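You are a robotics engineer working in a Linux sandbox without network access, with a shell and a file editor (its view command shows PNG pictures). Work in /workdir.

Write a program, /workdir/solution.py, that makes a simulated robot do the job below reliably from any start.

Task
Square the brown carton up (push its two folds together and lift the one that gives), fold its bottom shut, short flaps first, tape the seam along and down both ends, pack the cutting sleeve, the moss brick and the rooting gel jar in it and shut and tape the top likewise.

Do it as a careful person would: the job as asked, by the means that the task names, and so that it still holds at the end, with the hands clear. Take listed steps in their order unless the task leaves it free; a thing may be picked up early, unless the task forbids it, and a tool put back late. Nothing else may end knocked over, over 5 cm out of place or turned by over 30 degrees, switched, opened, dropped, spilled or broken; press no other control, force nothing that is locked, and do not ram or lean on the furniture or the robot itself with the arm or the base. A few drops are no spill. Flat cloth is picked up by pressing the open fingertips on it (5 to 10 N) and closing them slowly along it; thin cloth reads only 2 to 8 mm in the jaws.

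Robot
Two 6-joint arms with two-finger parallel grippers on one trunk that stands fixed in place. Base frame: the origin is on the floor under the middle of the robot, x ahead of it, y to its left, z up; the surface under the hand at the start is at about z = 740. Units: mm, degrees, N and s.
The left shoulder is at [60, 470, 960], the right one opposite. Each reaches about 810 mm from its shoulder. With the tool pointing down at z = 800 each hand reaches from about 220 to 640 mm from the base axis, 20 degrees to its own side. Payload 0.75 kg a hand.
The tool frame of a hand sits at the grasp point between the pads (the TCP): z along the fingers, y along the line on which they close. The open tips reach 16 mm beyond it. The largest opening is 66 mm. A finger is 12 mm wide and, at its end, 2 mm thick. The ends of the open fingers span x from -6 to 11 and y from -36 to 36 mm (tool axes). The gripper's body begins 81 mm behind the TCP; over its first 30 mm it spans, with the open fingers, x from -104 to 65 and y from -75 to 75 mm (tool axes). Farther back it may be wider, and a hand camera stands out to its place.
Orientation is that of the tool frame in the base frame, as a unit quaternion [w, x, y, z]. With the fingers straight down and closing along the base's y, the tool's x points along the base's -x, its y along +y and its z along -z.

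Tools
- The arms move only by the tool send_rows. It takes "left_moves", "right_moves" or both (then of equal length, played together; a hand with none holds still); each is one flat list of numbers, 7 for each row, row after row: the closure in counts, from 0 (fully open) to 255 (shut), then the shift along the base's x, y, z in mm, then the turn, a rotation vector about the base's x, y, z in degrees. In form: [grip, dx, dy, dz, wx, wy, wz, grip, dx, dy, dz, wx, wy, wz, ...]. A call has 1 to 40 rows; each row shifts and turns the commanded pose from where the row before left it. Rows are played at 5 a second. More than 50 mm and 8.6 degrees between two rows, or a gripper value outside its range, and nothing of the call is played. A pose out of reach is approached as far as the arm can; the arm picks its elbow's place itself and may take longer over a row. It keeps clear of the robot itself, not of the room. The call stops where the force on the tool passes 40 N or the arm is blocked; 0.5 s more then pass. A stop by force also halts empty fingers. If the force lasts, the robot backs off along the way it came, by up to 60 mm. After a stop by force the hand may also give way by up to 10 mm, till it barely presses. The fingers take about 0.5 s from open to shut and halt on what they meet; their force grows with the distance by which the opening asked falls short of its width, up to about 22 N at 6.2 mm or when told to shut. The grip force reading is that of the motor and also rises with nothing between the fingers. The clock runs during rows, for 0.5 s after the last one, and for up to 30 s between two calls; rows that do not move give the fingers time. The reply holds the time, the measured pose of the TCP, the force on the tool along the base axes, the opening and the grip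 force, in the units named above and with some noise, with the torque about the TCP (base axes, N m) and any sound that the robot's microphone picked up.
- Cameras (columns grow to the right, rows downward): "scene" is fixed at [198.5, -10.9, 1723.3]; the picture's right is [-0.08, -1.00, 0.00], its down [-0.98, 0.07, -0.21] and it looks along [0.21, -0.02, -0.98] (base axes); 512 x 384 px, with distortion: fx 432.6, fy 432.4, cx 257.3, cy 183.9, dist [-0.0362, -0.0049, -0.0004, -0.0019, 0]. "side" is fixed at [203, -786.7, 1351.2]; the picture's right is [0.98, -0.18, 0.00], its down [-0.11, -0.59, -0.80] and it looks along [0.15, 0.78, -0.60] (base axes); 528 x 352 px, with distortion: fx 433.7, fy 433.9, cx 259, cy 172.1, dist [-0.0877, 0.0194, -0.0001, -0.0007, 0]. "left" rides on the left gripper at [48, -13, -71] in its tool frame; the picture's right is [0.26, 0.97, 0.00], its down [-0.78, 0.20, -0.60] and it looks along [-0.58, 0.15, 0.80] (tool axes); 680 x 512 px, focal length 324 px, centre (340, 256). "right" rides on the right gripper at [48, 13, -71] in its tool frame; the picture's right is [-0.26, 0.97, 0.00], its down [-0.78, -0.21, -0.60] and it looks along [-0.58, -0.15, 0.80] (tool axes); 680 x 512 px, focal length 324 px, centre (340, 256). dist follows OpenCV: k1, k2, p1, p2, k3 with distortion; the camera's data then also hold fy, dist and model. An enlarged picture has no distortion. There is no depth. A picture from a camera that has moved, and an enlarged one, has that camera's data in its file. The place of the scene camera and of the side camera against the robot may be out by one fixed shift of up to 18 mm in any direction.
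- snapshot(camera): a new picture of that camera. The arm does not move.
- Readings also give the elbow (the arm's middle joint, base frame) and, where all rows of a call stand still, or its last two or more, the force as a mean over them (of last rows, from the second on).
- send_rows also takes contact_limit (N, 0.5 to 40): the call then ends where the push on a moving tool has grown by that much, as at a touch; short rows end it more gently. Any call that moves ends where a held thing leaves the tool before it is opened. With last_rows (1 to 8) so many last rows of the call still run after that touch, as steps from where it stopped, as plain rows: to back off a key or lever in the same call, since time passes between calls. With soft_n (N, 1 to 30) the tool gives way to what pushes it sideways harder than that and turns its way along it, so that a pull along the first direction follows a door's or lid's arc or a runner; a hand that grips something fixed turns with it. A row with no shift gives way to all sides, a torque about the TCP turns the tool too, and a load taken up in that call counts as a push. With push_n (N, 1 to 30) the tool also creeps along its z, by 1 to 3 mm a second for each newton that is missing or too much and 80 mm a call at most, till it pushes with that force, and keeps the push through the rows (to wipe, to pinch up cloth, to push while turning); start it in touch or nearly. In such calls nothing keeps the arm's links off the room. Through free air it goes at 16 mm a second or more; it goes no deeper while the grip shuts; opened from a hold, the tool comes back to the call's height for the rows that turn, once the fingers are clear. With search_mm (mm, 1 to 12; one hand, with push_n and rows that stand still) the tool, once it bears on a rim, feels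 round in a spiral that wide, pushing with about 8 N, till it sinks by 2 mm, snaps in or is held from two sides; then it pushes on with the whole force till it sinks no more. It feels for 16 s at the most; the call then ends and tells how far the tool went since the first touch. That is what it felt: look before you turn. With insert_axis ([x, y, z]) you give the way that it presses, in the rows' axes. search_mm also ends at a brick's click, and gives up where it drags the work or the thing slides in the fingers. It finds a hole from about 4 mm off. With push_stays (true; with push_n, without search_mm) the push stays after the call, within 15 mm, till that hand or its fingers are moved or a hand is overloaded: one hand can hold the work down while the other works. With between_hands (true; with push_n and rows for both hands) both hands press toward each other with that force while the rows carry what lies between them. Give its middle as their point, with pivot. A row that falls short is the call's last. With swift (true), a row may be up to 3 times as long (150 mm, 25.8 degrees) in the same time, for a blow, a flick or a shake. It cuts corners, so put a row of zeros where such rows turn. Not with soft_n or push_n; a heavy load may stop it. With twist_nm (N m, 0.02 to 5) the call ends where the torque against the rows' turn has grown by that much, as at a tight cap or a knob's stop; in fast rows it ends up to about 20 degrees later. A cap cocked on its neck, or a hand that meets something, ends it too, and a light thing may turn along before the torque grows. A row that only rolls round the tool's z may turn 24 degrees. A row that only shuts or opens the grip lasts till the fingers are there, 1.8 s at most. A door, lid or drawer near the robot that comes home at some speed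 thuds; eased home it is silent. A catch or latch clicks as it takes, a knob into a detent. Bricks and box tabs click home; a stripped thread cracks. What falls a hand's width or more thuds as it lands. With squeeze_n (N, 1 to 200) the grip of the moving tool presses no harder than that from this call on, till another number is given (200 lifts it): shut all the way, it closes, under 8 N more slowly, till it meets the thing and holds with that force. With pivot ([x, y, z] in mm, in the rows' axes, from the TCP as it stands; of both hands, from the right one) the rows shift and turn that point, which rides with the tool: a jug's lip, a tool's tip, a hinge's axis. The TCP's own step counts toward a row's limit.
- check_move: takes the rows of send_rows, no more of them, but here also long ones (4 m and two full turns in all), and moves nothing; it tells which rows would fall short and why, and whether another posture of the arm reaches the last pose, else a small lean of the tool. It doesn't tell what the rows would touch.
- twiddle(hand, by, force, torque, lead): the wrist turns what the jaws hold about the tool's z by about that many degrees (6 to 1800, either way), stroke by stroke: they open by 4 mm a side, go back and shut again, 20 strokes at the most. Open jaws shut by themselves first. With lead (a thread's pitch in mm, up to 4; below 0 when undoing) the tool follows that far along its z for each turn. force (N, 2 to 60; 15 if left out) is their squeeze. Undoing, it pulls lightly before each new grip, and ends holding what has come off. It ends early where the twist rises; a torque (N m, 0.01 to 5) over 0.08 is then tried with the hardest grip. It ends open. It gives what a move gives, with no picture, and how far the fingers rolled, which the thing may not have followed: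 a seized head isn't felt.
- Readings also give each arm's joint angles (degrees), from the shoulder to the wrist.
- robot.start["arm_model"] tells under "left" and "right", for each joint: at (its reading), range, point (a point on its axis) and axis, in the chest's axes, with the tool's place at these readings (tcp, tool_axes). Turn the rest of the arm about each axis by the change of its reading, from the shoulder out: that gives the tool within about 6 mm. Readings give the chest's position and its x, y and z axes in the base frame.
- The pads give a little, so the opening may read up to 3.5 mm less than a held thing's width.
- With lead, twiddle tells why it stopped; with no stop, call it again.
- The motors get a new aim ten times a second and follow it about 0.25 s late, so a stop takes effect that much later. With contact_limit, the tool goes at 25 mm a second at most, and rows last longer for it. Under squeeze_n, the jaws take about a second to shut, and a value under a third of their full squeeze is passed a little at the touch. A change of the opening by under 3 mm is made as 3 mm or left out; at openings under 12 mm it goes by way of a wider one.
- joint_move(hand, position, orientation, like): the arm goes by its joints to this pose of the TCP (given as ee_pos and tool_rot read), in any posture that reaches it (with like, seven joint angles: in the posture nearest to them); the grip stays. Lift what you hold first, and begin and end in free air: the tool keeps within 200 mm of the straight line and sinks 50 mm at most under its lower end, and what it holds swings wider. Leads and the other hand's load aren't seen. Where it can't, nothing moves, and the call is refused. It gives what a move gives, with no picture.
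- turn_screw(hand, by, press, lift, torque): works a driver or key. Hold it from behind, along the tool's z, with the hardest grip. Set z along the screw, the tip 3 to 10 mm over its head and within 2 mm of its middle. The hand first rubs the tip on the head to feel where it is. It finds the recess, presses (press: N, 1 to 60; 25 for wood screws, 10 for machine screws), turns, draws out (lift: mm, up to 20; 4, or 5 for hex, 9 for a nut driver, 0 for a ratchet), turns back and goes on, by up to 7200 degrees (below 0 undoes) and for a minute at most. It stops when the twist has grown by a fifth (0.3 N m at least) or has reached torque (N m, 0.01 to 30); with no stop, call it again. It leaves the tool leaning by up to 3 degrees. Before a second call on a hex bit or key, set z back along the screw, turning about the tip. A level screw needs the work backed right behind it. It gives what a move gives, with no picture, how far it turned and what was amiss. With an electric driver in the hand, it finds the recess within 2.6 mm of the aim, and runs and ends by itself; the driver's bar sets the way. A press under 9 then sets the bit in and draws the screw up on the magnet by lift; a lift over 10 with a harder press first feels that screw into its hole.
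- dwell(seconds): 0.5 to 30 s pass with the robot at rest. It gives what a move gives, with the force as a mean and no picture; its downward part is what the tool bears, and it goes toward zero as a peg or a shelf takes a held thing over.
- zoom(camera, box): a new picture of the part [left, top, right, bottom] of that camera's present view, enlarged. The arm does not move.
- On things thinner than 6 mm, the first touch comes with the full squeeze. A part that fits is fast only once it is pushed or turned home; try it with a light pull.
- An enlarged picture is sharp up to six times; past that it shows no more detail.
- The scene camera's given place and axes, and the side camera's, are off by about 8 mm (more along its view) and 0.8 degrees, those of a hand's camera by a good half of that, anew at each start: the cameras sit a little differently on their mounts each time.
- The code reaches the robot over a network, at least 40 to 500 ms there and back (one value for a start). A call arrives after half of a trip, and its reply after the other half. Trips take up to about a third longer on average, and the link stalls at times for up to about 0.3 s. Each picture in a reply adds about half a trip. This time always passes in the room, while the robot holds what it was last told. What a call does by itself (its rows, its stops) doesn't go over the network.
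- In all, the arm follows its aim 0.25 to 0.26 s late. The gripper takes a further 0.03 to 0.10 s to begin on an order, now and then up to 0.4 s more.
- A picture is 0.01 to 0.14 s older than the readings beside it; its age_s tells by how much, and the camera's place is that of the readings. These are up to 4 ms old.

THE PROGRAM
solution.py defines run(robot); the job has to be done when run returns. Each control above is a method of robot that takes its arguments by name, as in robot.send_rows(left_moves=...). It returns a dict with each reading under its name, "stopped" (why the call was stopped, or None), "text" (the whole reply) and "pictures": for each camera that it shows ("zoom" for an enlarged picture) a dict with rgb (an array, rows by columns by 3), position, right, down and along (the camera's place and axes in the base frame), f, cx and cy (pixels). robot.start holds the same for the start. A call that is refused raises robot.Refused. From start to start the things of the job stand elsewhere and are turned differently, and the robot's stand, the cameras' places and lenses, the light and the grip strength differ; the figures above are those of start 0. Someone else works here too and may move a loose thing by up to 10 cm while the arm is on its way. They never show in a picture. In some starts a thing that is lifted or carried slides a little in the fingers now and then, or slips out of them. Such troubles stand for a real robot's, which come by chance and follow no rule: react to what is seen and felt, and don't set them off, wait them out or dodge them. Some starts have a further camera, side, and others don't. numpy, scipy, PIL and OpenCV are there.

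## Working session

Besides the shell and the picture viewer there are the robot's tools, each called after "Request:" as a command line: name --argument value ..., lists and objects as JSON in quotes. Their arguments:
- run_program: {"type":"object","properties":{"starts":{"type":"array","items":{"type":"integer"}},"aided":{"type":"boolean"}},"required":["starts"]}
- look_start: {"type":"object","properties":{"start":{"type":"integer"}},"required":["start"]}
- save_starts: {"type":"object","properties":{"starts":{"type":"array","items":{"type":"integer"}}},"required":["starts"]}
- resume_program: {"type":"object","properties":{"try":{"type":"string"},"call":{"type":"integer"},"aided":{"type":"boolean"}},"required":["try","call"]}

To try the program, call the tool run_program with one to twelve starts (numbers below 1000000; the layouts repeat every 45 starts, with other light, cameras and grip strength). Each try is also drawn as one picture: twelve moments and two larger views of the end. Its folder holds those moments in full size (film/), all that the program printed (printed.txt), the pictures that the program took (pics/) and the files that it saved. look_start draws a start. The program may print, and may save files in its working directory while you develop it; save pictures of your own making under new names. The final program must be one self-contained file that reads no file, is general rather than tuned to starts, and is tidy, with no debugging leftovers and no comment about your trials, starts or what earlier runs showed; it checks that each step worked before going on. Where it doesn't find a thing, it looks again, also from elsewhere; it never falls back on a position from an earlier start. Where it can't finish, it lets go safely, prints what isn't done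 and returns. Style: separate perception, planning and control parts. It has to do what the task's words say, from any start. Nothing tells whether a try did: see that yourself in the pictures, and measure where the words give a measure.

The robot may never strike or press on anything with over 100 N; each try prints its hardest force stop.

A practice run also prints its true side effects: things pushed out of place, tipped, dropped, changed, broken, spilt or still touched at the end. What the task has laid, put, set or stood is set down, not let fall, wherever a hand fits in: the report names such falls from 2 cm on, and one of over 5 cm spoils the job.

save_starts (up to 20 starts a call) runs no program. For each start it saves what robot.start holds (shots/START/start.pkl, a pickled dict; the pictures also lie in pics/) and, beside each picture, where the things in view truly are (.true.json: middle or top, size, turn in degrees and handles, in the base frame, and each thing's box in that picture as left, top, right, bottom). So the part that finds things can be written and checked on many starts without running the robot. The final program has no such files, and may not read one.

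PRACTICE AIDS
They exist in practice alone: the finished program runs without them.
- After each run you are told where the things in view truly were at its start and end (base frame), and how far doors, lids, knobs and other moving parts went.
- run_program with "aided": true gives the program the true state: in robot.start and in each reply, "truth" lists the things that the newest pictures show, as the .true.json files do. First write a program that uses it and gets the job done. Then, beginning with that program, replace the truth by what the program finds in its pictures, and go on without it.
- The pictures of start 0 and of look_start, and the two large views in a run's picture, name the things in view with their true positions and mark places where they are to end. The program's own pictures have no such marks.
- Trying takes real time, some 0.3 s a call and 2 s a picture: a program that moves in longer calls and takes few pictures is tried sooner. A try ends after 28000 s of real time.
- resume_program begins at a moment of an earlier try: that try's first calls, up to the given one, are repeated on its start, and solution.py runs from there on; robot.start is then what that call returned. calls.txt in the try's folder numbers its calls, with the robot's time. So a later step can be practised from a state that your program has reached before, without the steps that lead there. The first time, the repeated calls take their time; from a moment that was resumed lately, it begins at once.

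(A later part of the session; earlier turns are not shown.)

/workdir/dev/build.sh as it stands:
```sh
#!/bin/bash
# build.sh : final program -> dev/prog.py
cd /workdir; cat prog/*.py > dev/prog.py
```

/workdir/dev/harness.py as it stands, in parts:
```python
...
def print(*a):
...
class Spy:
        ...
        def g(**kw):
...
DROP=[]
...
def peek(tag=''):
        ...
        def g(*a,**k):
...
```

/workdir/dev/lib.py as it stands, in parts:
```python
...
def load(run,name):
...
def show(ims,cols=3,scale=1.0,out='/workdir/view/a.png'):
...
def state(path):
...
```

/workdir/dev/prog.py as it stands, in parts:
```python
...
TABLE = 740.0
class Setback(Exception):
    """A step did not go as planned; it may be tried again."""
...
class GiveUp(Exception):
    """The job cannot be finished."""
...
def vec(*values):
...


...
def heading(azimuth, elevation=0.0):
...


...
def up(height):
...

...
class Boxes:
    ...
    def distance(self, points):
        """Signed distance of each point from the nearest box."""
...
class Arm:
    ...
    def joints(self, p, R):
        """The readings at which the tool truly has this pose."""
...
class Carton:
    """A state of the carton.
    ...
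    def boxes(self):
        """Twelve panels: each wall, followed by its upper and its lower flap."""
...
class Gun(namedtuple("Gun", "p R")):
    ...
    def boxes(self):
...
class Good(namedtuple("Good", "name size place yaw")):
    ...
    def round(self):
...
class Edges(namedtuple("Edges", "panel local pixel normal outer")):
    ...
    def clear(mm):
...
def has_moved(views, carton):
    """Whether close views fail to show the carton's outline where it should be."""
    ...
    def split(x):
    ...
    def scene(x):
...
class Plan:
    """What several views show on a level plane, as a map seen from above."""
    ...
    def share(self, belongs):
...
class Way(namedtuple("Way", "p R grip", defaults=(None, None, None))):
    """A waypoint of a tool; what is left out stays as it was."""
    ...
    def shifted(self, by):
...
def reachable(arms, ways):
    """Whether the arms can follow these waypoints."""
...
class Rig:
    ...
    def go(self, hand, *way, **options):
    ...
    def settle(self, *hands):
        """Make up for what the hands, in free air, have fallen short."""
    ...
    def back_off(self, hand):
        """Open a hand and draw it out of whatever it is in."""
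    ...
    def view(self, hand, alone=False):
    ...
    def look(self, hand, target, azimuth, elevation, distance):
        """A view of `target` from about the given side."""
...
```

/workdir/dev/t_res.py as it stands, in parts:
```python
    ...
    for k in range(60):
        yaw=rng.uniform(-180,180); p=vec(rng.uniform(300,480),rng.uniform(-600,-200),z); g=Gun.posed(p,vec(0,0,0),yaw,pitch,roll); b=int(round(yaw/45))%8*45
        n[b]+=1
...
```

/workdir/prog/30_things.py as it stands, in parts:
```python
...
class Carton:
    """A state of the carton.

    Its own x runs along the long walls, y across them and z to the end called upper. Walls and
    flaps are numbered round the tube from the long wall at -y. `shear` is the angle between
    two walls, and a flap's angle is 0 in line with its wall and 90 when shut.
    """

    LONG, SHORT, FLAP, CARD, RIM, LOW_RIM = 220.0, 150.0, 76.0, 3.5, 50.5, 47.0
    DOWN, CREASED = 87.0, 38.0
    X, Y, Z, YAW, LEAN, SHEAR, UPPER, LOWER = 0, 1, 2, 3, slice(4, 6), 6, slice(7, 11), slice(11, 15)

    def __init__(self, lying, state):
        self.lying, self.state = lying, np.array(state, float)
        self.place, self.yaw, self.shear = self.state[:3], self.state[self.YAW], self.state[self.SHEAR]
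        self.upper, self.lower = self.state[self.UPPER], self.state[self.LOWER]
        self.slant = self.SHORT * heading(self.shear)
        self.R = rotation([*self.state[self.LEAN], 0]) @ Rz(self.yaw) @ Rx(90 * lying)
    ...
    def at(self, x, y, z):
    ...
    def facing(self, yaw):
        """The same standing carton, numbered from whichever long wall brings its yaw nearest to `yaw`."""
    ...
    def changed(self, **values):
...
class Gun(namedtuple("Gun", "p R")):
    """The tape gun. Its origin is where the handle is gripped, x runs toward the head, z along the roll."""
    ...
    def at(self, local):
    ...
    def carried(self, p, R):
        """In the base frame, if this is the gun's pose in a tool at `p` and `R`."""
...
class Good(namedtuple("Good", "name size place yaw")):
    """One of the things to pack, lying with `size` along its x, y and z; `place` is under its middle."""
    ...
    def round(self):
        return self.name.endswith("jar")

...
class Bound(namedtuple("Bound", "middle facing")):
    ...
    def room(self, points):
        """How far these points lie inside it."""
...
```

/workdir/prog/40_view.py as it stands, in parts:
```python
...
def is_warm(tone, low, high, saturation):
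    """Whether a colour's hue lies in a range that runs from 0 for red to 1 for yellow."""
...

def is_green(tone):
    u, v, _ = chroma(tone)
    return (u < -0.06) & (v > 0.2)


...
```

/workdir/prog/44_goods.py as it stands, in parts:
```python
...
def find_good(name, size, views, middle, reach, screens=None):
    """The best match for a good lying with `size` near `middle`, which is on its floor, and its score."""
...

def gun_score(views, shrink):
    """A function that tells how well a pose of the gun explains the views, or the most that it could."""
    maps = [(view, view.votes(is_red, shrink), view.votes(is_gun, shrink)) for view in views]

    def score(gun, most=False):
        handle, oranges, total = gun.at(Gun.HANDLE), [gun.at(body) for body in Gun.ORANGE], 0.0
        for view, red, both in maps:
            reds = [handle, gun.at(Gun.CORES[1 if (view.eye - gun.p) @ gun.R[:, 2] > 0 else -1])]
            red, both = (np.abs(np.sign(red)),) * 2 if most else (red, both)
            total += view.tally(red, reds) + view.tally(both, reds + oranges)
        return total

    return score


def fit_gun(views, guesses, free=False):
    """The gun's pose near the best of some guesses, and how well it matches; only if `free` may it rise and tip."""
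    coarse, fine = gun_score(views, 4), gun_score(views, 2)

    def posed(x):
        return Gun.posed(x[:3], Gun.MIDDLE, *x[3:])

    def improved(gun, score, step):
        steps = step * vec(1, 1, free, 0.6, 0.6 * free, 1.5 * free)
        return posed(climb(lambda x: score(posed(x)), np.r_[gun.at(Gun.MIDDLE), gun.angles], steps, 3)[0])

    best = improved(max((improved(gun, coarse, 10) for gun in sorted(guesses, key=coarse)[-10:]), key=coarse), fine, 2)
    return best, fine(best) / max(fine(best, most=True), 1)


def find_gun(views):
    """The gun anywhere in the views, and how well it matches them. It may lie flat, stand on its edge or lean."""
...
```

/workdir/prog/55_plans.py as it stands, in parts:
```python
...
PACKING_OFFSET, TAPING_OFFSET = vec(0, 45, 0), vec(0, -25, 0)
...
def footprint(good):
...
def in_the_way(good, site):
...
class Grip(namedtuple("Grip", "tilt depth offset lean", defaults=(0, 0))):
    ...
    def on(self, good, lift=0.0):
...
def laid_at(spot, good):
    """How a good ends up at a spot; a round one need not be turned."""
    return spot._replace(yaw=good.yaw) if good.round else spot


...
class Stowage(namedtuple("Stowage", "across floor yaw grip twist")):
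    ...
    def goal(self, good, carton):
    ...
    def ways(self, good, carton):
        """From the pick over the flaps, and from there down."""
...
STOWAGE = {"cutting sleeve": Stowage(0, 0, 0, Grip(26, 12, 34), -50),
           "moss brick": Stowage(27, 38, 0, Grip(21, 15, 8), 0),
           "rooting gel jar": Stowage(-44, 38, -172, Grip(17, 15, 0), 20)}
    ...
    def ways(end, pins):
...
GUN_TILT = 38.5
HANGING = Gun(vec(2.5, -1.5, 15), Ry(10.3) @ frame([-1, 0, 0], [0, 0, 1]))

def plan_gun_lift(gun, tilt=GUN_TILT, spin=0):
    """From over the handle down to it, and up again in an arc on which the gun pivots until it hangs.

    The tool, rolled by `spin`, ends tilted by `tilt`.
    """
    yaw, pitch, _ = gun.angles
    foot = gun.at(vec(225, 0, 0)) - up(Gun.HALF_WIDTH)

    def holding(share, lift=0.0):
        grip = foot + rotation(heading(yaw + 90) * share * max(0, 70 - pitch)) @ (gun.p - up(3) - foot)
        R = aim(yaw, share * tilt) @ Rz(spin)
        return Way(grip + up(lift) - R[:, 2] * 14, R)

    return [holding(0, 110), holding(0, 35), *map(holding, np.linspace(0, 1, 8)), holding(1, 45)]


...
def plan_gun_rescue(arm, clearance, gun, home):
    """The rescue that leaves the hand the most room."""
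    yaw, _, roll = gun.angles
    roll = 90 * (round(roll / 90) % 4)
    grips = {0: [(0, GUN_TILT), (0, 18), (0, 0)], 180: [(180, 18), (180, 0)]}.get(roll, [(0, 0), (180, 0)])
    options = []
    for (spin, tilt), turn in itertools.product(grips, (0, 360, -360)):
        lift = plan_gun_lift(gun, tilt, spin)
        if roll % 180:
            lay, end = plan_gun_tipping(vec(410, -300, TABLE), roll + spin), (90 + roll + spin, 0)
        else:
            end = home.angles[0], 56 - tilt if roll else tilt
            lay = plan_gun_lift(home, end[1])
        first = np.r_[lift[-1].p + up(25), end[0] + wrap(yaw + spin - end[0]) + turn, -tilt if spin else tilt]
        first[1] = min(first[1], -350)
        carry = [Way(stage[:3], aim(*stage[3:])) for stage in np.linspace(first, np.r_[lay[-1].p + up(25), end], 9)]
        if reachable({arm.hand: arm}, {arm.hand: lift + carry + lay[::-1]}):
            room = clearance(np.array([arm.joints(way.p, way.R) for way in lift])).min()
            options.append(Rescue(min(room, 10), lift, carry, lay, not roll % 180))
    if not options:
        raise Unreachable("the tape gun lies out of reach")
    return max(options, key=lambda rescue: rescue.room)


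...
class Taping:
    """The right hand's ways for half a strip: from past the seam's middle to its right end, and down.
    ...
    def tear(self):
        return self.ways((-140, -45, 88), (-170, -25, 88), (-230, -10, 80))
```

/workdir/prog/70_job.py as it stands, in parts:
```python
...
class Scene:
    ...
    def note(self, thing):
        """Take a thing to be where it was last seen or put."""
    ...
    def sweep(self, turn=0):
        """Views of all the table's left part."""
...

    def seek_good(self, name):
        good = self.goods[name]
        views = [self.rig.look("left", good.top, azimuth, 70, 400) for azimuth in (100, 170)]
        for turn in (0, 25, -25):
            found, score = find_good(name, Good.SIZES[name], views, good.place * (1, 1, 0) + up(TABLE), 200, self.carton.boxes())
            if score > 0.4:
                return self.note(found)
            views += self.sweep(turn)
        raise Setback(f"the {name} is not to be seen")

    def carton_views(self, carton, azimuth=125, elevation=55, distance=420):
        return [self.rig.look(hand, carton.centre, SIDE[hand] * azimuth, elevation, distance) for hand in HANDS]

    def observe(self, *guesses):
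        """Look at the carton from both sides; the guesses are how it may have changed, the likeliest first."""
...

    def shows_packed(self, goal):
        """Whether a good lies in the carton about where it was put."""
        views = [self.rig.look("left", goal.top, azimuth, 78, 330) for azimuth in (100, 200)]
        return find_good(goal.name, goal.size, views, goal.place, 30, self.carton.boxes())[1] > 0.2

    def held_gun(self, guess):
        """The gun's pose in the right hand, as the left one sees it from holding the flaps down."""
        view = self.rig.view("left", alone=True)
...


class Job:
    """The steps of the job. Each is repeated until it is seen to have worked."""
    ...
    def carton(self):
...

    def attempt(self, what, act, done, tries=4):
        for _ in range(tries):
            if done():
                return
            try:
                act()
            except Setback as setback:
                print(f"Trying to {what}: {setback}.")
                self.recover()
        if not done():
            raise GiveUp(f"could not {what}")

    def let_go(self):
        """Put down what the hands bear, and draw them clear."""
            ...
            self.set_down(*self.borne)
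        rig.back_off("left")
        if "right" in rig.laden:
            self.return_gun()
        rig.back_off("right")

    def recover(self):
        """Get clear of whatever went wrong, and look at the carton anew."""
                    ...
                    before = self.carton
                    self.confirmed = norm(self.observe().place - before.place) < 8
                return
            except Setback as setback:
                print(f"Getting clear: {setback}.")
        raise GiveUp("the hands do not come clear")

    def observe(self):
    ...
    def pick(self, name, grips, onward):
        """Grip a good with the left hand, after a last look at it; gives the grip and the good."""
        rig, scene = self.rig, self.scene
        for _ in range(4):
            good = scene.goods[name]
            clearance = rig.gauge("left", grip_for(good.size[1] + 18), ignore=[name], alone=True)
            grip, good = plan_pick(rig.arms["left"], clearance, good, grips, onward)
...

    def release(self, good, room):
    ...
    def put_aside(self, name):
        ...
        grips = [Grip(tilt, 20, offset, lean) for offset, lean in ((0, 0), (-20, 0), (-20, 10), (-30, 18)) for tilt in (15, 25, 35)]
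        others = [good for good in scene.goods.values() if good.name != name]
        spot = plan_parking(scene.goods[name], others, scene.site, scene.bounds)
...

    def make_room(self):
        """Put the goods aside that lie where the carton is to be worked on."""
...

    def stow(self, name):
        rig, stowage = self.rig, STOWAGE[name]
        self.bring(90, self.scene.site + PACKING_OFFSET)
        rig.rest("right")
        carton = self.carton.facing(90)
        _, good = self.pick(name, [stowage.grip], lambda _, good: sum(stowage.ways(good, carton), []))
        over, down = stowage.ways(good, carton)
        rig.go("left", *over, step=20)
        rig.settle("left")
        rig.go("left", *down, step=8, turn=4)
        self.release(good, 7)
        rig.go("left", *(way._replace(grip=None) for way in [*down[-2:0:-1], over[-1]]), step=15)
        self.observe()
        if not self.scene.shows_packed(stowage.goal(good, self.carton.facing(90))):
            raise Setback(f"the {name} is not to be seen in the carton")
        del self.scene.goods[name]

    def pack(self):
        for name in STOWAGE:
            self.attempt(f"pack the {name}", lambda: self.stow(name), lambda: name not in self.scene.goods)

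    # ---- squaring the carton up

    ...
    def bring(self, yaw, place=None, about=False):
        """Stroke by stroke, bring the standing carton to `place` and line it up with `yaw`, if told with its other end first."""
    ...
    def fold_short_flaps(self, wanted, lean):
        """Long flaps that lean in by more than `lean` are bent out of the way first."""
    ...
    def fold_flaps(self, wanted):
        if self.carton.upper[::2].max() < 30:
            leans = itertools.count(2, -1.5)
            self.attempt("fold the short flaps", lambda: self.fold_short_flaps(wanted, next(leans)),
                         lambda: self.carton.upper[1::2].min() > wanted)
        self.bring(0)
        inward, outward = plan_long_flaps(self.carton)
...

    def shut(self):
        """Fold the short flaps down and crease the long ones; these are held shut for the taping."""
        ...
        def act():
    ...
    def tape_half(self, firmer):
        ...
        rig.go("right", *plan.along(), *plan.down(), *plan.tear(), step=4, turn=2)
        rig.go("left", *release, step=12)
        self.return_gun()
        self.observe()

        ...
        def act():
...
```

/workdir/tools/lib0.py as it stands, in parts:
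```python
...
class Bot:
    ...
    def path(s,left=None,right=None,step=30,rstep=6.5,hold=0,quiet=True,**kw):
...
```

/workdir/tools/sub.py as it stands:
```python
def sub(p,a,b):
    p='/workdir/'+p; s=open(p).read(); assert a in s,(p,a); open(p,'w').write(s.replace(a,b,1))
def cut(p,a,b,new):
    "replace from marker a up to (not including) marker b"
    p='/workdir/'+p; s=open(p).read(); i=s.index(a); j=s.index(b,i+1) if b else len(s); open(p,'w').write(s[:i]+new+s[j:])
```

```bash
cd /workdir && PYTHONPATH=tools python - <<'E'
from sub import *
sub('prog/55_plans.py','def plan_gun_lift(gun, tilt=GUN_TILT, spin=0):','def plan_gun_lift(gun, tilt=GUN_TILT, spin=0, drag=0):')
sub('prog/55_plans.py','''    The tool, rolled by `spin`, ends tilted by `tilt`.
''','''    The tool, rolled by `spin`, ends tilted by `tilt`; the gun's head is drawn back over the table by `drag`.
''')
sub('prog/55_plans.py','return Way(grip + up(lift) - R[:, 2] * 14, R)','return Way(grip + up(lift) - heading(yaw) * drag * share ** 2 - R[:, 2] * 14, R)')
sub('prog/55_plans.py','''    for (spin, tilt), turn in itertools.product(grips, (0, 360, -360)):
        lift = plan_gun_lift(gun, tilt, spin)
''','''    for drag, (spin, tilt), turn in itertools.product((0, 100, 200), grips, (0, 360, -360)):
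        lift = plan_gun_lift(gun, tilt, spin, drag)
''')
sub('prog/44_goods.py',"return best, fine(best) / max(fine(best, most=True), 1)","return best, fine(best) / max(fine(best, most=True), 800)")
E
dev/build.sh; cd dev; sed -i 's/rng.uniform(-600,-200)/rng.uniform(-720,-200)/' t_res.py; python t_res.py | tail -6; python - <<'E'
from lib import *
for run,n in (('103_start41','u637'),('103_start41','u741'),('103_start41','u417'),('103_start41','u426'),('103_start41','u321'),('102_start21','u539'),('102_start21','u542')):
    V,d=load(run,n); g,s=find_gun(V); print(run,n,len(V),g.p,g.angles,round(s,2),gun_score(V,2)(g,True))
E
```

```text
flat {0: '6/6', 45: '7/7', 90: '6/6', 135: '9/11', 180: '10/11', 225: '5/6', 270: '5/5', 315: '8/8'}
flip {0: '5/6', 45: '7/9', 90: '12/12', 135: '8/8', 180: '5/5', 225: '11/11', 270: '2/2', 315: '5/7'}
edge+ {0: '10/11', 45: '6/7', 90: '8/8', 135: '8/8', 180: '4/4', 225: '9/9', 270: '6/6', 315: '6/7'}
edge- {0: '6/6', 45: '6/6', 90: '7/7', 135: '6/7', 180: '6/7', 225: '10/11', 270: '6/6', 315: '10/10'}
lean {0: '7/7', 45: '8/8', 90: '5/5', 135: '11/12', 180: '6/7', 225: '7/7', 270: '5/5', 315: '9/9'}
lean0 {0: '7/7', 45: '8/8', 90: '5/5', 135: '12/12', 180: '6/7', 225: '7/10', 270: '7/7', 315: '4/4'}
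103_start41 u637 4 [329.8 -77.8 769. ] [ 74.  -0. 180.] 0.03 28.0
103_start41 u741 7 [341.6 -77.7 761.4] [64.  -1.2 -1.5] 0.03 36.0
103_start41 u417 2 [ 367.6 -339.8  769. ] [82.7 -0.   0. ] 0.93 2849.0
103_start41 u426 1 [ 362.9 -318.3  769. ] [97. -0.  0.] 0.9 4942.0
103_start41 u321 1 [ 437.3 -646.1  769. ] [23. -0.  0.] 0.93 10356.0
102_start21 u539 7 [244.2 -35.7 777.8] [-63.9 -22.2 -70.5] 0.57 14691.0
102_start21 u542 1 [243.9 -35.  792.7] [-65.1 -15.9 -78.8] 0.88 11900.0
```

```bash
cd /workdir/dev && cat > t_in.py <<'E'
from lib import *
ims=[]
for s in (21,4,13,39,41,7):
    run=f'099_start{s}'; line=[]
    for f in sorted(glob.glob(f'/workdir/runs/{run}/k_f*.pkl'),key=lambda f:int(f.split('k_f')[1].split('_')[0])):
        V,d=load(run,f.split('k_')[-1][:-4]); name,size,middle,reach=d['args']
        if reach!=30: continue
        n=int(f.split('k_f')[1].split('_')[0])
        k=max(int(x.split('k_o')[-1][:-4]) for x in glob.glob(f'/workdir/runs/{run}/k_o*.pkl') if int(x.split('k_o')[-1][:-4])<n)
        c=Carton(*pickle.load(open(f'/workdir/runs/{run}/k_o{k}.pkl','rb'))['est'])
        plan=Plan(V,c.centre,120,c.boxes()); inside=(np.abs((plan.points-c.centre)@c.R)[...,:2]<(104,69)).all(-1)
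        line.append((name[-5:],[int(4*((plan.share(b)>0.4)&inside).sum()) for b in (is_grey,is_green,is_yellow)]))
        if s in(21,4,39): ims.append(V[0].rgb)
    print(s,line)
show(ims,3,0.6)
E
python t_in.py
```

```text
21 [('leeve', [3308, 12, 3932]), ('brick', [1020, 4760, 4816]), ('l jar', [928, 4624, 5504])]
4 [('leeve', [2988, 0, 1448]), ('brick', [1080, 4692, 2592]), ('l jar', [1168, 4592, 3852])]
13 [('leeve', [2828, 20, 1644]), ('brick', [904, 4716, 1796]), ('l jar', [796, 4740, 3552])]
39 [('leeve', [3372, 12, 1176]), ('brick', [932, 4772, 2316]), ('l jar', [900, 4520, 3784])]
41 [('leeve', [3268, 16, 1268]), ('brick', [916, 4684, 2168]), ('l jar', [832, 4632, 3680])]
7 [('leeve', [4344, 96, 2612]), ('brick', [2504, 5336, 2920]), ('l jar', [1040, 4988, 5360])]
```

View /workdir/view/a.png

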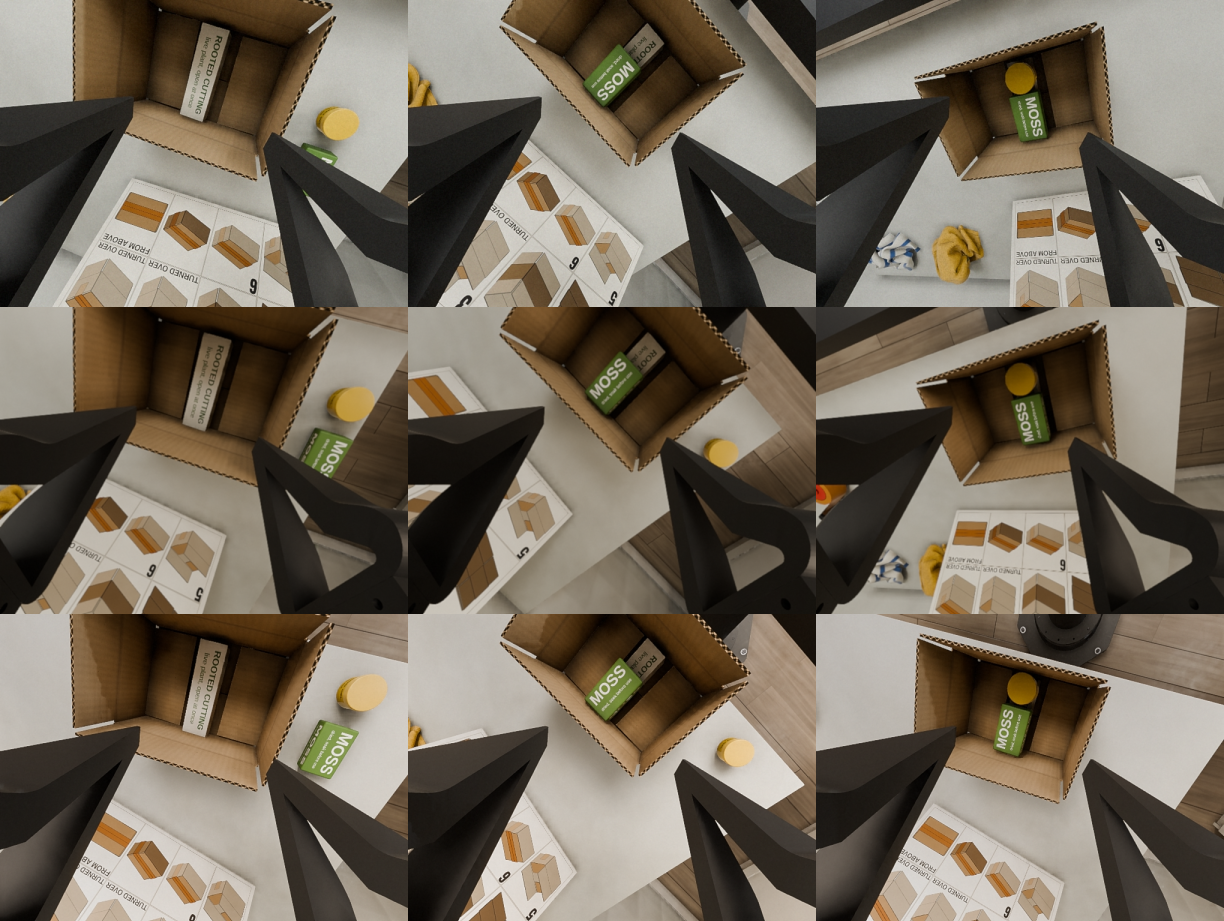

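```bash
cd /workdir/dev && sed -i 's/for b in (is_grey,is_green,is_yellow)/for b in (lambda t:is_warm(t,.57,.95,.6),lambda t:is_warm(t,.57,.95,.7),lambda t:is_warm(t,.57,.95,.6)\&(t[...,0]>-1.0))/' t_in.py && python t_in.py
```

```text
21 [('leeve', [872, 152, 28]), ('brick', [1488, 180, 0]), ('l jar', [4144, 3072, 2600])]
4 [('leeve', [12, 0, 0]), ('brick', [496, 96, 24]), ('l jar', [3284, 2872, 2528])]
13 [('leeve', [32, 0, 0]), ('brick', [376, 136, 48]), ('l jar', [3156, 2808, 2672])]
39 [('leeve', [0, 0, 0]), ('brick', [420, 120, 100]), ('l jar', [3276, 2808, 2544])]
41 [('leeve', [0, 0, 0]), ('brick', [372, 88, 100]), ('l jar', [3176, 2776, 2624])]
7 [('leeve', [284, 12, 0]), ('brick', [436, 40, 0]), ('l jar', [3308, 2880, 2632])]
```

```bash
cd /workdir && PYTHONPATH=tools python - <<'E'
from sub import *
sub('prog/30_things.py','return self.name.endswith("jar")','return self.size[0] == self.size[1]')
sub('prog/40_view.py','''def is_green(tone):''','''def is_deep_yellow(tone):
    return is_warm(tone, 0.57, 0.95, 0.68)


def is_green(tone):''')
sub('prog/44_goods.py','''def gun_score(''','''def lies_in(name, views, carton):
    """Whether views from above show a good's colour in the open carton."""
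    plan = Plan(views, carton.centre, 130, carton.boxes())
    inside = (np.abs((plan.points - carton.centre) @ carton.R)[..., :2] < (Carton.LONG / 2 - 6, Carton.SHORT / 2 - 6)).all(axis=-1)
    colour = plan.share({"cutting sleeve": is_grey, "moss brick": is_green}.get(name, is_deep_yellow))
    return np.count_nonzero(inside & (colour > 0.4)) * Plan.CELL ** 2 > 0.3 * np.prod(Good.SIZES[name][:2])


def gun_score(''')
cut('prog/70_job.py','    def seek_good(self, name):','    def carton_views(','''    def seek_good(self, name):
        """Search the table for a good, from where it was last seen outward; it may have tipped over."""
        good, (length, width, height) = self.goods[name], Good.SIZES[name]
        views = [self.rig.look("left", good.top, azimuth, 70, 400) for azimuth in (100, 170)]
        for middle, turn in ((good.place, None), *((vec(440, 130, TABLE), turn) for turn in (0, 25, -25))):
            views += [] if turn is None else self.sweep(turn)
            upright, tipped = (find_good(name, size, views, middle, 260, self.carton.boxes())
                               for size in ((length, width, height), (length, height, width)))
            found, score = tipped if tipped[1] > 1.2 * upright[1] else upright
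            if score > 0.4:
                return self.note(found)
        raise Setback(f"the {name} is not to be seen")

''')
cut('prog/70_job.py','    def shows_packed(self, goal):','    def held_gun(','''    def on_table(self, name):
        return name in self.rig.room.things

    def shows_packed(self, name):
        return not self.on_table(name) and lies_in(
            name, [self.rig.look("left", self.carton.centre, azimuth, 78, 350) for azimuth in (100, 200)], self.carton)

''')
cut('prog/70_job.py','    def attempt(self, what, act, done, tries=4):','    def let_go(','''    def attempt(self, what, act, done, tries=4):
        for number in range(tries + 1):
            try:
                if done():
                    return
                if number < tries:
                    act()
            except Setback as setback:
                print(f"Trying to {what}: {setback}.")
                self.recover()
        raise GiveUp(f"could not {what}")

''')
sub('prog/70_job.py','''        for _ in range(4):
            good = scene.goods[name]
''','''        for number in range(4):
            if number or not scene.on_table(name):
                scene.seek_good(name)
            good = scene.goods[name]
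''')
sub('prog/70_job.py','''                rig.back_off("left")
            scene.seek_good(name)
''','''                rig.back_off("left")
''')
sub('prog/70_job.py','''        self.observe()
        if not self.scene.shows_packed(stowage.goal(good, self.carton.facing(90))):
            raise Setback(f"the {name} is not to be seen in the carton")
        del self.scene.goods[name]
''','''        self.observe()
''')
sub('prog/70_job.py','lambda: name not in self.scene.goods)','lambda: self.scene.shows_packed(name))')
sub('prog/55_plans.py','''        return self.ways((-140, -45, 88), (-170, -25, 88), (-230, -10, 80))''','''        return self.ways((-140, -45, 88), (-170, -25, 88), (-230, -10, 80))

    def leave(self):
        """Low over the table, until the gun hangs again."""
        low = TABLE - self.carton.centre[2] - Carton.RIM
        return self.ways((-260, low + 85, 55), (-290, low + 60, 22))''')
sub('prog/70_job.py','''        rig.go("left", *release, step=12)
''','''        rig.go("left", *release, step=12)
        rig.go("right", *plan.leave(), step=20, turn=4)
''')
E
grep -n "seek_good\|shows_packed" prog/*.py; dev/build.sh; cd dev; python - <<'E'
from lib import *
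for s in (21,4,13,39,41,7):
  for st in ('04','08'):
    job=state(f'099_start{s}/st_{st}.pkl'); c=job.carton; arms=job.rig.arms
    for dx,dy,dyaw in ((0,0,0),(15,10,5),(-15,-10,-5)):
        cc=c.facing(90); cc=cc.changed(x=cc.place[0]+dx,y=cc.place[1]+dy,yaw=90+dyaw)
        p=Taping(cc,HANGING); w=p.tear()[-1:]+p.leave()+[plan_gun_lift(job.scene.gun)[-1].shifted(up(30))]
        ok=reachable(arms,{'right':w})
        if not ok or (s==21 and not dx): print(s,st,dx,ok,[x.p.round() for x in w],[arms['right'].joints(x.p,x.R).round() for x in w] if ok else '',cc.boxes().distance(HANGING.carried(w[2].p,w[2].R).at(Gun.ROLLER)))
E
```

```text
prog/70_job.py:97:    def seek_good(self, name):
prog/70_job.py:133:    def shows_packed(self, name):
prog/70_job.py:228:                scene.seek_good(name)
prog/70_job.py:276:            scene.seek_good(name)
prog/70_job.py:300:            self.attempt(f"pack the {name}", lambda: self.stow(name), lambda: self.scene.shows_packed(name))
21 04 0 True [array([ 375., -490.,  981.]), array([ 375., -468.,  986.]), array([ 375., -383., 1028.]), array([ 453., -537., 1046.])] [array([-38.,  16., 119.,  65., 100., -53.]), array([-30.,   1., 121.,  54.,  84., -43.]), array([  2., -14., 115.,  24.,  68.,  -2.]), array([-24.,  -9., 111.,  36.,  55., -64.])] 176.56856259852339
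21 08 0 True [array([ 372., -481.,  907.]), array([ 372., -459.,  986.]), array([ 372., -374., 1028.]), array([ 453., -537., 1046.])] [array([-37.,  27., 122.,  64.,  93., -65.]), array([-29.,   0., 122.,  54.,  83., -43.]), array([  4., -15., 115.,  24.,  67.,  -0.]), array([-24.,  -9., 111.,  36.,  55., -64.])] 176.45310849832913
```

```bash
cd /workdir && PYTHONPATH=tools python - <<'E'
from sub import *
sub('prog/55_plans.py','return spot._replace(yaw=good.yaw) if good.round else spot','return good._replace(place=spot.place, yaw=good.yaw if good.round else spot.yaw)')
E
cat > exp/drop_good.py <<'E'
def experiment(job):
    rig=job.rig; rng=np.random.default_rng(int(rig.reply['time_s']*10)+globals().get('SEED',0))
    for name in STOWAGE:
        DROP[:]=['left',int(rng.integers(3,45)),rig]; print('## drop',name,'after',DROP[1])
        job.attempt(name, lambda: job.stow(name), lambda: job.scene.shows_packed(name)); DROP.clear(); peek('packed')
    job.shut(); peek('shut'); print('## END')
_rec=Job.recover
def _r(self): peek('landed'); return _rec(self)
Job.recover=_r
E
./go.sh -s runs/099_start21/st_05.pkl -s runs/099_start41/st_05.pkl -s runs/099_start7/st_05.pkl -s runs/099_start4/st_05.pkl -s runs/099_start13/st_05.pkl exp/drop_good.py
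```

```text
runs/099_start21/st_05.pkl: resume at call 502
runs/099_start41/st_05.pkl: resume at call 502
runs/099_start7/st_05.pkl: resume at call 528
runs/099_start4/st_05.pkl: resume at call 524
runs/099_start13/st_05.pkl: resume at call 564
```

Request:
resume_program --try "099_start21" --call 502 --aided true

```text
start 21: the program ran to its end; ended at 1602 s after 223 calls; force stops 0; side effects: swap cutting was dropped, not set down; swap gel was dropped, not set down; swap moss was dropped, not set down; cutting sleeve was let fall 17 cm into its place; moss brick was let fall 7 cm into its place; rooting gel jar was let fall 16 cm into its place; picture: runs/105_start21/film.png
truly, at the start (base frame, mm): brown carton middle [373.0, -171.0, 742.0], turned -61.0 degrees; cutting sleeve middle [512.0, 83.0, 759.0], turned -121.0 degrees; brown carton inside top [335.0, -193.0, 818.0], turned -61.0 degrees; moss brick middle [402.0, 82.0, 756.0], turned -91.0 degrees; rooting gel jar middle [319.0, 129.0, 760.0], turned -123.0 degrees; brown carton front bottom flap middle [296.0, -214.0, 742.0], turned to 0.0 degrees (shut 90.0, open 0.0); brown carton back bottom flap middle [369.0, -345.0, 751.0], turned to 0.0 degrees (shut 90.0, open 0.0); brown carton left bottom flap middle [282.0, -182.0, 748.0], turned to 0.0 degrees (shut 90.0, open 0.0); brown carton back wall middle [447.0, -302.0, 751.0], turned to 178.0 degrees (shut 90.0, open 0.0); brown carton left wall middle [356.0, -140.0, 748.0], turned to 2.0 degrees (shut 90.0, open 0.0); brown carton right bottom flap middle [390.0, -374.0, 744.0], turned to -0.0 degrees (shut 90.0, open 0.0); brown carton right wall middle [464.0, -332.0, 744.0], turned to 2.0 degrees (shut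 90.0, open 0.0); brown carton front top flap middle [451.0, -127.0, 742.0], turned to 0.0 degrees (shut 90.0, open 0.0); brown carton left top flap middle [430.0, -99.0, 748.0], turned to 0.0 degrees (shut 90.0, open 0.0); brown carton back top flap middle [524.0, -258.0, 751.0], turned to 0.0 degrees (shut 90.0, open 0.0); brown carton right top flap middle [538.0, -291.0, 744.0], turned to -0.0 degrees (shut 90.0, open 0.0)
truly, at the end (base frame, mm): brown carton middle [442.0, -18.0, 792.0], turned -91.0 degrees; cutting sleeve middle [368.0, -17.0, 766.0], turned -51.0 degrees; moss brick middle [391.0, -14.0, 801.0], turned 0.0 degrees; rooting gel jar middle [314.0, -34.0, 767.0], turned -103.0 degrees; brown carton back top flap middle [287.0, -18.0, 881.0], turned to -1.4 degrees (shut 90.0, open 0.0); brown carton right top flap middle [362.0, -92.0, 845.0], turned to 81.9 degrees (shut 90.0, open 0.0); brown carton left top flap middle [367.0, 56.0, 845.0], turned to 81.9 degrees (shut 90.0, open 0.0); brown carton front top flap middle [443.0, -18.0, 881.0], turned to -1.4 degrees (shut 90.0, open 0.0); brown carton right wall middle [362.0, -130.0, 792.0], turned to 88.6 degrees (shut 90.0, open 0.0); brown carton left wall middle [367.0, 94.0, 792.0], turned to 88.6 degrees (shut 90.0, open 0.0); brown carton back wall middle [288.0, -18.0, 792.0], turned to 91.4 degrees (shut 90.0, open 0.0); brown carton right bottom flap middle [362.0, -92.0, 745.0], turned to 89.7 degrees (shut 90.0, open 0.0); brown carton left bottom flap middle [367.0, 55.0, 745.0], turned to 89.7 degrees (shut 90.0, open 0.0); brown carton back bottom flap middle [326.0, -19.0, 742.0], turned to 90.0 degrees (shut 90.0, open 0.0); brown carton front bottom flap middle [403.0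, -17.0, 742.0], turned to 90.0 degrees (shut 90.0, open 0.0)
truly, parts that move: brown carton front bottom flap turns from 90 (shut) to 0 (open) degrees: 0 at the start, 0 to 90.5 on the way, 90 at the end; brown carton back bottom flap turns from 90 (shut) to 0 (open) degrees: 0 at the start, 0 to 90.6 on the way, 90 at the end; brown carton left bottom flap turns from 90 (shut) to 0 (open) degrees: 0 at the start, 0 to 94 on the way, 89.7 at the end; brown carton back wall turns from 90 (shut) to 0 (open) degrees: 178 at the start, 88.7 to 178 on the way, 91.4 at the end; brown carton left wall turns from 90 (shut) to 0 (open) degrees: 2 at the start, 2 to 91.3 on the way, 88.6 at the end; brown carton right bottom flap turns from 90 (shut) to 0 (open) degrees: -0 at the start, -0 to 97.2 on the way, 89.7 at the end; brown carton right wall turns from 90 (shut) to 0 (open) degrees: 2 at the start, 2 to 91.3 on the way, 88.6 at the end; brown carton front top flap turns from 90 (shut) to 0 (open) degrees: 0 at the start, -1.4 to 1.6 on the way, -1.4 at the end
```

```bash
cd /workdir && r=$(ls -d runs/1*_start21 | tail -1); grep -v "EST" $r/log.txt | sed 's/ [a-z]*f=[-0-9]*//g' | cut -c1-190
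```

```text
## drop cutting sleeve after 29
[502] > stow cutting sleeve
[502] > turn 90
[520] sleeve [558. 260. 740.] 89.5 0.61 err [ 4.3 -1.5] 0.5 z 759.0 tilt 0
[531] DROPPED at [390.   8. 979.] -> [393.  21. 980.]
Trying to cutting sleeve: stopped in row 1 (left hand): the held thing left the tool; INJECTED.
[532] landed | TRUE carton[449, 34, 792] y-90 t90 sleeve[374, 34, 767] y-50 t0 brick[471, 253, 756] y0 t0 jar[380, 251, 760] y-32 t0
[532] > recover
[548] packed | TRUE carton[449, 34, 792] y-90 t90 sleeve[374, 34, 767] y-50 t0 brick[471, 253, 756] y0 t0 jar[380, 251, 760] y-32 t0
## drop moss brick after 41
[548] > stow moss brick
[554] brick [473.  248.5 740. ] -0.5 0.84 err [ 3.3 -2.1] -0.5 z 756.0 tilt 0
[566] DROPPED at [392.  30. 970.] -> [406.  41. 884.]
Trying to moss brick: stopped in row 12 (left hand): the held thing left the tool; INJECTED.
[567] landed | TRUE carton[449, 34, 792] y-90 t90 sleeve[374, 34, 767] y-50 t0 brick[398, 36, 802] y0 t0 jar[380, 251, 760] y-32 t0
[567] > recover
[581] packed | TRUE carton[449, 34, 792] y-90 t90 sleeve[374, 34, 767] y-50 t0 brick[398, 36, 802] y0 t0 jar[380, 251, 760] y-32 t0
## drop rooting gel jar after 31
[581] > stow rooting gel jar
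[587] jar [382. 248. 740.] 0.0 0.72 err [ 3.3 -0.6] 32.0 z 760.0 tilt 0
[600] DROPPED at [347.  32. 979.] -> [349.  42. 962.]
Trying to rooting gel jar: stopped in row 3 (left hand): the held thing left the tool; INJECTED.
[601] landed | TRUE carton[446, 34, 792] y-90 t90 sleeve[373, 34, 766] y-50 t0 brick[396, 36, 801] y0 t0 jar[319, 17, 767] y-107 t88
[601] > recover
[617] packed | TRUE carton[446, 34, 792] y-90 t90 sleeve[373, 34, 766] y-50 t0 brick[396, 36, 801] y0 t0 jar[319, 17, 767] y-107 t88
[617] > fold_flaps 87.0
[617] > fold_short_flaps 87.0 2
[617] > turn 90
[642] > fold_short_flaps 87.0 0.5
[670] > fold_short_flaps 87.0 -1.0
[696] > fold_short_flaps 87.0 -2.5
## FAILED
lution.py", line 2081, in attempt
    act()
  File "solution.py", line 2342, in <lambda>
    self.attempt("fold the long flaps", lambda: self.fold_flaps(next(wanted)), lambda: self.carton.upper[::2].min() > Carton.CREASED)
  File "solution.py", line 2562, in g
    print(f'[{SPY.n}] >',name,*[x for x in a if isinstance(x,(str,int,float))]); return f(self,*a,**k)
  File "solution.py", line 2330, in fold_flaps
    self.attempt("fold the short flaps", lambda: self.fold_short_flaps(wanted, next(leans)),
                 lambda: self.carton.upper[1::2].min() > wanted)
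  File "solution.py", line 2085, in attempt
    raise GiveUp(f"could not {what}")
<run_path>.GiveUp: could not fold the short flaps
[725] error | TRUE carton[442, -18, 792] y-91 t90 sleeve[368, -17, 766] y-51 t0 brick[391, -14, 801] y0 t0 jar[314, -34, 767] y-103 t88
```

```bash
cd /workdir && PYTHONPATH=tools python - <<'E'
from sub import *
cut('prog/70_job.py','''        if self.carton.upper[::2].max() < 30:
            leans''','''        self.bring(0)''','''        if self.carton.upper[::2].max() < 30:
            leans, enough = itertools.count(2, -1.5), itertools.chain([wanted] * 3, itertools.repeat(Carton.NEARLY_DOWN))
            self.attempt("fold the short flaps", lambda: self.fold_short_flaps(wanted, next(leans)),
                         lambda: self.carton.upper[1::2].min() > next(enough))
''')
sub('prog/30_things.py','DOWN, CREASED = 87.0, 38.0','DOWN, NEARLY_DOWN, CREASED = 87.0, 72.0, 38.0')
E
sed -i 's/rng.integers(3,45)/rng.integers(3,20)/; s/job.shut(); peek(.shut.); //' exp/drop_good.py
./go.sh -s runs/099_start21/st_05.pkl -s runs/099_start41/st_05.pkl -s runs/099_start7/st_05.pkl -s runs/099_start4/st_05.pkl -s runs/099_start13/st_05.pkl exp/drop_good.py
```

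```text
runs/099_start21/st_05.pkl: resume at call 502
runs/099_start41/st_05.pkl: resume at call 502
runs/099_start7/st_05.pkl: resume at call 528
runs/099_start4/st_05.pkl: resume at call 524
runs/099_start13/st_05.pkl: resume at call 564
```

Request:
resume_program --try "099_start7" --call 528 --aided true

```text
start 7: the program ran to its end; ended at 1672 s after 207 calls; force stops 0; side effects: none; picture: runs/106_start7/film.png
truly, at the start (base frame, mm): brown carton middle [388.0, -233.0, 742.0], turned -113.0 degrees; cutting sleeve middle [513.0, 70.0, 759.0], turned -112.0 degrees; brown carton inside top [347.0, -216.0, 818.0], turned -113.0 degrees; moss brick middle [419.0, 42.0, 756.0], turned -90.0 degrees; rooting gel jar middle [328.0, 83.0, 760.0], turned -78.0 degrees; brown carton back top flap middle [412.0, -406.0, 751.0], turned to 0.0 degrees (shut 90.0, open 0.0); brown carton back wall middle [330.0, -372.0, 751.0], turned to 178.0 degrees (shut 90.0, open 0.0); brown carton front top flap middle [470.0, -268.0, 742.0], turned to 0.0 degrees (shut 90.0, open 0.0); brown carton left top flap middle [480.0, -234.0, 748.0], turned to 0.0 degrees (shut 90.0, open 0.0); brown carton left wall middle [402.0, -201.0, 748.0], turned to 2.0 degrees (shut 90.0, open 0.0); brown carton right top flap middle [395.0, -437.0, 744.0], turned to -0.0 degrees (shut 90.0, open 0.0); brown carton right wall middle [316.0, -404.0, 744.0], turned to 2.0 degrees (shut 90.0, open 0.0); brown carton back bottom flap middle [248.0, -337.0, 751.0], turned to 0.0 degrees (shut 90.0, open 0.0); brown carton front bottom flap middle [306.0, -199.0, 742.0], turned to 0.0 degrees (shut 90.0, open 0.0); brown carton left bottom flap middle [323.0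, -168.0, 748.0], turned to 0.0 degrees (shut 90.0, open 0.0); brown carton right bottom flap middle [238.0, -371.0, 744.0], turned to -0.0 degrees (shut 90.0, open 0.0)
truly, at the end (base frame, mm): brown carton middle [443.0, 25.0, 792.0], turned -91.0 degrees; cutting sleeve middle [364.0, 47.0, 765.0], turned 4.0 degrees; brown carton inside top [366.0, 27.0, 748.0], turned -91.0 degrees; moss brick middle [387.0, 2.0, 772.0], turned -178.0 degrees; rooting gel jar middle [317.0, 25.0, 802.0], turned -131.0 degrees; brown carton back top flap middle [289.0, 25.0, 881.0], turned to -0.2 degrees (shut 90.0, open 0.0); brown carton front top flap middle [442.0, 25.0, 881.0], turned to 0.8 degrees (shut 90.0, open 0.0); brown carton left top flap middle [368.0, 136.0, 877.0], turned to 1.5 degrees (shut 90.0, open 0.0); brown carton right top flap middle [363.0, -86.0, 877.0], turned to 1.5 degrees (shut 90.0, open 0.0); brown carton back wall middle [289.0, 25.0, 792.0], turned to 91.6 degrees (shut 90.0, open 0.0); brown carton left wall middle [368.0, 137.0, 792.0], turned to 88.4 degrees (shut 90.0, open 0.0); brown carton right wall middle [363.0, -87.0, 792.0], turned to 88.4 degrees (shut 90.0, open 0.0); brown carton back bottom flap middle [327.0, 24.0, 742.0], turned to 90.3 degrees (shut 90.0, open 0.0); brown carton left bottom flap middle [369.0, 98.0, 746.0], turned to 90.0 degrees (shut 90.0, open 0.0); brown carton front bottom flap middle [405.0, 26.0, 742.0], turned to 90.3 degrees (shut 90.0, open 0.0); brown carton right bottom flap middle [363.0, -49.0, 746.0], turned to 90.0 degrees (shut 90.0, open 0.0)
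truly, parts that move: brown carton back top flap turns from 90 (shut) to 0 (open) degrees: 0 at the start, -0.2 to 1.9 on the way, -0.2 at the end; brown carton back wall turns from 90 (shut) to 0 (open) degrees: 178 at the start, 90 to 178 on the way, 91.6 at the end; brown carton front top flap turns from 90 (shut) to 0 (open) degrees: 0 at the start, -0.8 to 1.4 on the way, 0.8 at the end; brown carton left top flap turns from 90 (shut) to 0 (open) degrees: 0 at the start, 0 to 1.6 on the way, 1.5 at the end; brown carton left wall turns from 90 (shut) to 0 (open) degrees: 2 at the start, 2 to 90 on the way, 88.4 at the end; brown carton right top flap turns from 90 (shut) to 0 (open) degrees: -0 at the start, -0 to 1.5 on the way, 1.5 at the end; brown carton right wall turns from 90 (shut) to 0 (open) degrees: 2 at the start, 2 to 90 on the way, 88.4 at the end; brown carton back bottom flap turns from 90 (shut) to 0 (open) degrees: 0 at the start, 0 to 90.5 on the way, 90.3 at the end
```

```bash
cd /workdir && r=$(ls -d runs/1*_start7 | tail -1); grep -v "EST" $r/log.txt | sed 's/ [a-z]*f=[-0-9]*//g' | cut -c1-190
```

```text
## drop cutting sleeve after 19
[528] > stow cutting sleeve
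[528] > turn 90
[545] sleeve [551. 260. 740.] 90.0 0.55 err [ 5.2 -5.7] 0.1 z 759.0 tilt 0
[552] DROPPED at [551. 232. 780.] -> [465. 114. 989.]
Trying to cutting sleeve: stopped in row 19 (left hand): the held thing left the tool; INJECTED.
[553] landed | TRUE carton[443, 25, 792] y-91 t90 sleeve[511, 153, 759] y-44 t180 brick[457, 248, 756] y-3 t0 jar[372, 239, 760] y-48 t0
[553] > recover
[569] > stow cutting sleeve
[574] sleeve [515.5 158.5 740. ] 136.0 0.54 err [ 3.1 -2.7] -0.9 z 759.0 tilt 180
[574] sleeve [516. 160. 740.] 136.5 0.5 err [ 3.6 -1.2] -0.4 z 759.0 tilt 180
[577] sleeve [514.5 160.  740. ] 137.0 0.53 err [ 2.1 -1.2] 0.1 z 759.0 tilt 180
[601] packed | TRUE carton[444, -4, 792] y-95 t90 sleeve[367, 24, 765] y0 t174 brick[457, 248, 756] y-3 t0 jar[372, 239, 760] y-48 t0
## drop moss brick after 4
[601] > stow moss brick
[601] > turn 90
[617] brick [461.5 254.  740. ] -2.0 0.76 err [ 4.5 -1.4] 0.1 z 756.0 tilt 0
[627] DROPPED at [462. 252. 775.] -> [459. 246. 849.]
Trying to moss brick: stopped in row 4 (left hand): the held thing left the tool; INJECTED.
[628] landed | TRUE carton[443, 25, 792] y-91 t90 sleeve[364, 47, 765] y4 t174 brick[457, 246, 756] y-3 t0 jar[372, 239, 760] y-48 t0
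[628] > recover
[633] OFF left q [48. -8. 91. 10. 81. -8.] goal [ 48. -11.  99.  12.  73.  -8.]
[644] > stow moss brick
[649] brick [460.5 252.5 740. ] 178.0 0.76 err [ 3.5 -0.9] 0.1 z 756.0 tilt 0
[649] brick [460. 262. 740.] 0.0 0.48 err [3.  8.6] 2.1 z 756.0 tilt 0
[652] brick [462.  251.5 740. ] 178.5 0.75 err [ 5.  -1.9] 0.6 z 756.0 tilt 0
[677] packed | TRUE carton[443, 25, 792] y-91 t90 sleeve[364, 47, 765] y4 t174 brick[387, 2, 772] y-178 t82 jar[372, 239, 760] y-48 t0
## drop rooting gel jar after 3
[677] > stow rooting gel jar
[682] jar [377. 244. 740.] 0.0 0.75 err [ 4.9 -1. ] 47.1 z 760.0 tilt 0
[690] DROPPED at [376. 249. 781.] -> [375. 246. 839.]
Trying to rooting gel jar: stopped in row 3 (left hand): the held thing left the tool; INJECTED.
[691] landed | TRUE carton[443, 25, 792] y-91 t90 sleeve[364, 47, 765] y4 t174 brick[387, 2, 772] y-178 t82 jar[363, 242, 760] y-48 t0
[691] > recover
[707] > stow rooting gel jar
[712] jar [366. 248. 740.] 0.0 0.68 err [2.9 0.1] 47.1 z 760.0 tilt 0
[712] jar [365.  249.5 740. ] 157.0 0.27 err [1.9 1.6] 24.1 z 760.0 tilt 0
[714] jar [367. 248. 740.] 0.0 0.74 err [3.9 0.1] 47.1 z 760.0 tilt 0
[735] packed | TRUE carton[443, 25, 792] y-91 t90 sleeve[364, 47, 765] y4 t174 brick[387, 2, 772] y-178 t82 jar[317, 25, 802] y-131 t6
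## END
```

```bash
cd /workdir && PYTHONPATH=tools python - <<'E'
from sub import *
cut('prog/70_job.py','    def stow(self, name):','    def pack(self):','''    def stow(self, name):
        """Set a good into the carton, on which the right hand keeps an eye."""
        rig, scene, stowage = self.rig, self.scene, STOWAGE[name]
        if not scene.on_table(name):
            scene.seek_good(name)
        self.clear_away(name)
        self.bring(90, scene.site + PACKING_OFFSET)
        carton = self.carton.facing(90)
        rig.look("right", carton.centre, -110, 50, 480)
        _, good = self.pick(name, [stowage.grip], lambda _, good: sum(stowage.ways(good, carton), []))
        over, down = stowage.ways(good, carton)
        rig.go("left", *over, step=20)
        rig.settle("left")
        if not self.confirmed and has_moved([rig.view("right")], carton):
            raise Setback("the carton is not where it was")
        rig.go("left", *down, step=8, turn=4)
        self.release(good, 7)
        rig.go("left", *(way._replace(grip=None) for way in [*down[-2:0:-1], over[-1]]), step=15)
        self.confirmed = False
        self.observe()

''')
cut('prog/70_job.py','    def make_room(self):','    def stow(','''    def clear_away(self, name):
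        scene = self.scene
        self.attempt(f"put the {name} aside", lambda: self.put_aside(name), lambda: not in_the_way(scene.goods[name], scene.site))

    def make_room(self):
        """Put the goods aside that lie where the carton is to be worked on."""
        for name in Good.SIZES:
            self.clear_away(name)

''')
E
grep -n "def in_the_way" -A3 prog/55_plans.py; grep -h "sleeve \[\|brick \[\|jar \[" runs/099_start*/log.txt | awk '$4+0>150 || $5+0>150' | head -0; python - <<'E'
import sys; sys.path.insert(0,'/workdir/dev')
from lib import *
for s in (21,4,13,39,41,7):
    job=state(f'099_start{s}/st_05.pkl'); sc=job.scene
    print(s,[(g.place[:2].round(),round(footprint(g)[:,1].min()-sc.site[1]-200)) for g in sc.goods.values()])
E
```

```text
18:def in_the_way(good, site):
19-    return footprint(good)[:, 1].min() < site[1] + 200
20-
21-
21 [(array([557., 260.]), 5), (array([472., 250.]), 39), (array([380., 248.]), 39)]
4 [(array([566., 254.]), 47), (array([436., 248.]), 37), (array([344., 244.]), 35)]
13 [(array([486., 250.]), 44), (array([352., 248.]), 37), (array([274., 247.]), 38)]
39 [(array([558., 251.]), 44), (array([422., 248.]), 35), (array([331., 251.]), 42)]
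41 [(array([564., 249.]), 42), (array([431., 248.]), 36), (array([345., 246.]), 37)]
7 [(array([551., 260.]), 5), (array([462., 250.]), 37), (array([376., 245.]), 36)]
```

```bash
cd /workdir && PYTHONPATH=tools python - <<'E'
from sub import *
sub('prog/70_job.py','if good.name != name]','if good.name != name and scene.on_table(good.name)]')
E
./go.sh; cat tools/sum.py; df -h . | tail -1; du -sh runs
```

```text
import sys,re,glob,os
n=sys.argv[1] if len(sys.argv)>1 else sorted(os.listdir('/workdir/runs'))[-1].split('_')[0]
for d in sorted(glob.glob(f'/workdir/runs/{n}_*')):
    L=open(d+'/log.txt').read().splitlines(); o=[]; cnt={}
    for l in L:
        m=re.match(r'\[(\d+)\] (.*)',l); c,t=(m.group(1),m.group(2)) if m else ('',l)
        if t.startswith('> '):
            k=t.split()[1]; cnt[k]=cnt.get(k,0)+1
        elif t.startswith('STOPPED'): o.append(f'{c}:STOP '+re.sub(r'stopped in |the force on the tool passed its limit at|\(the readings.*|; the commanded.*','',t[8:])[:60])
        elif t.startswith('OFF'): o.append(f'{c}:'+re.sub(r'\.| +(?= )','',t))
        elif t.startswith(('thud','MOVED')): o.append(c+':'+t)
        elif t.startswith('bare') and 0<float(t.split()[1])<60: o.append(c+':'+t)
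        elif t.startswith('EST'):
            s=float(re.search(r'\] (\d\.\d+)',t).group(1))
            if s<0.53: o.append(f'{c}:share {s}')
            if 'ERR' in t: o.append(c+':'+re.sub(r' +',' ',t[t.index('ERR'):]))
        elif t.startswith(('sleeve','brick','jar','gun','held')):
            s=[float(x) for x in re.findall(r' (0\.\d\d?|1\.0)(?: err| true|$)',t)]
            if s and s[0]<0.45: o.append(f'{c}:{t.split()[0]} {s[0]}')
        elif t.startswith(('Trying','Getting','log error')) and 'stopped in' not in t or 'GiveUp' in t or 'Error' in t or 'Setback' in t or 'ALL DONE' in t: o.append(t[:110])
    base=dict(put_aside=3,slide_flat=1,open_up=1,stand_up=1,fold_flaps=2,fold_short_flaps=2,tape_half=4,roll=2,stow=3,turn=19,recover=0)
    print(os.path.basename(d),{k:v for k,v in cnt.items() if k in base and v>base[k]},'; '.join(o))
/dev/vda        252G  6.8G   75G   9% /
5.0G	runs
```

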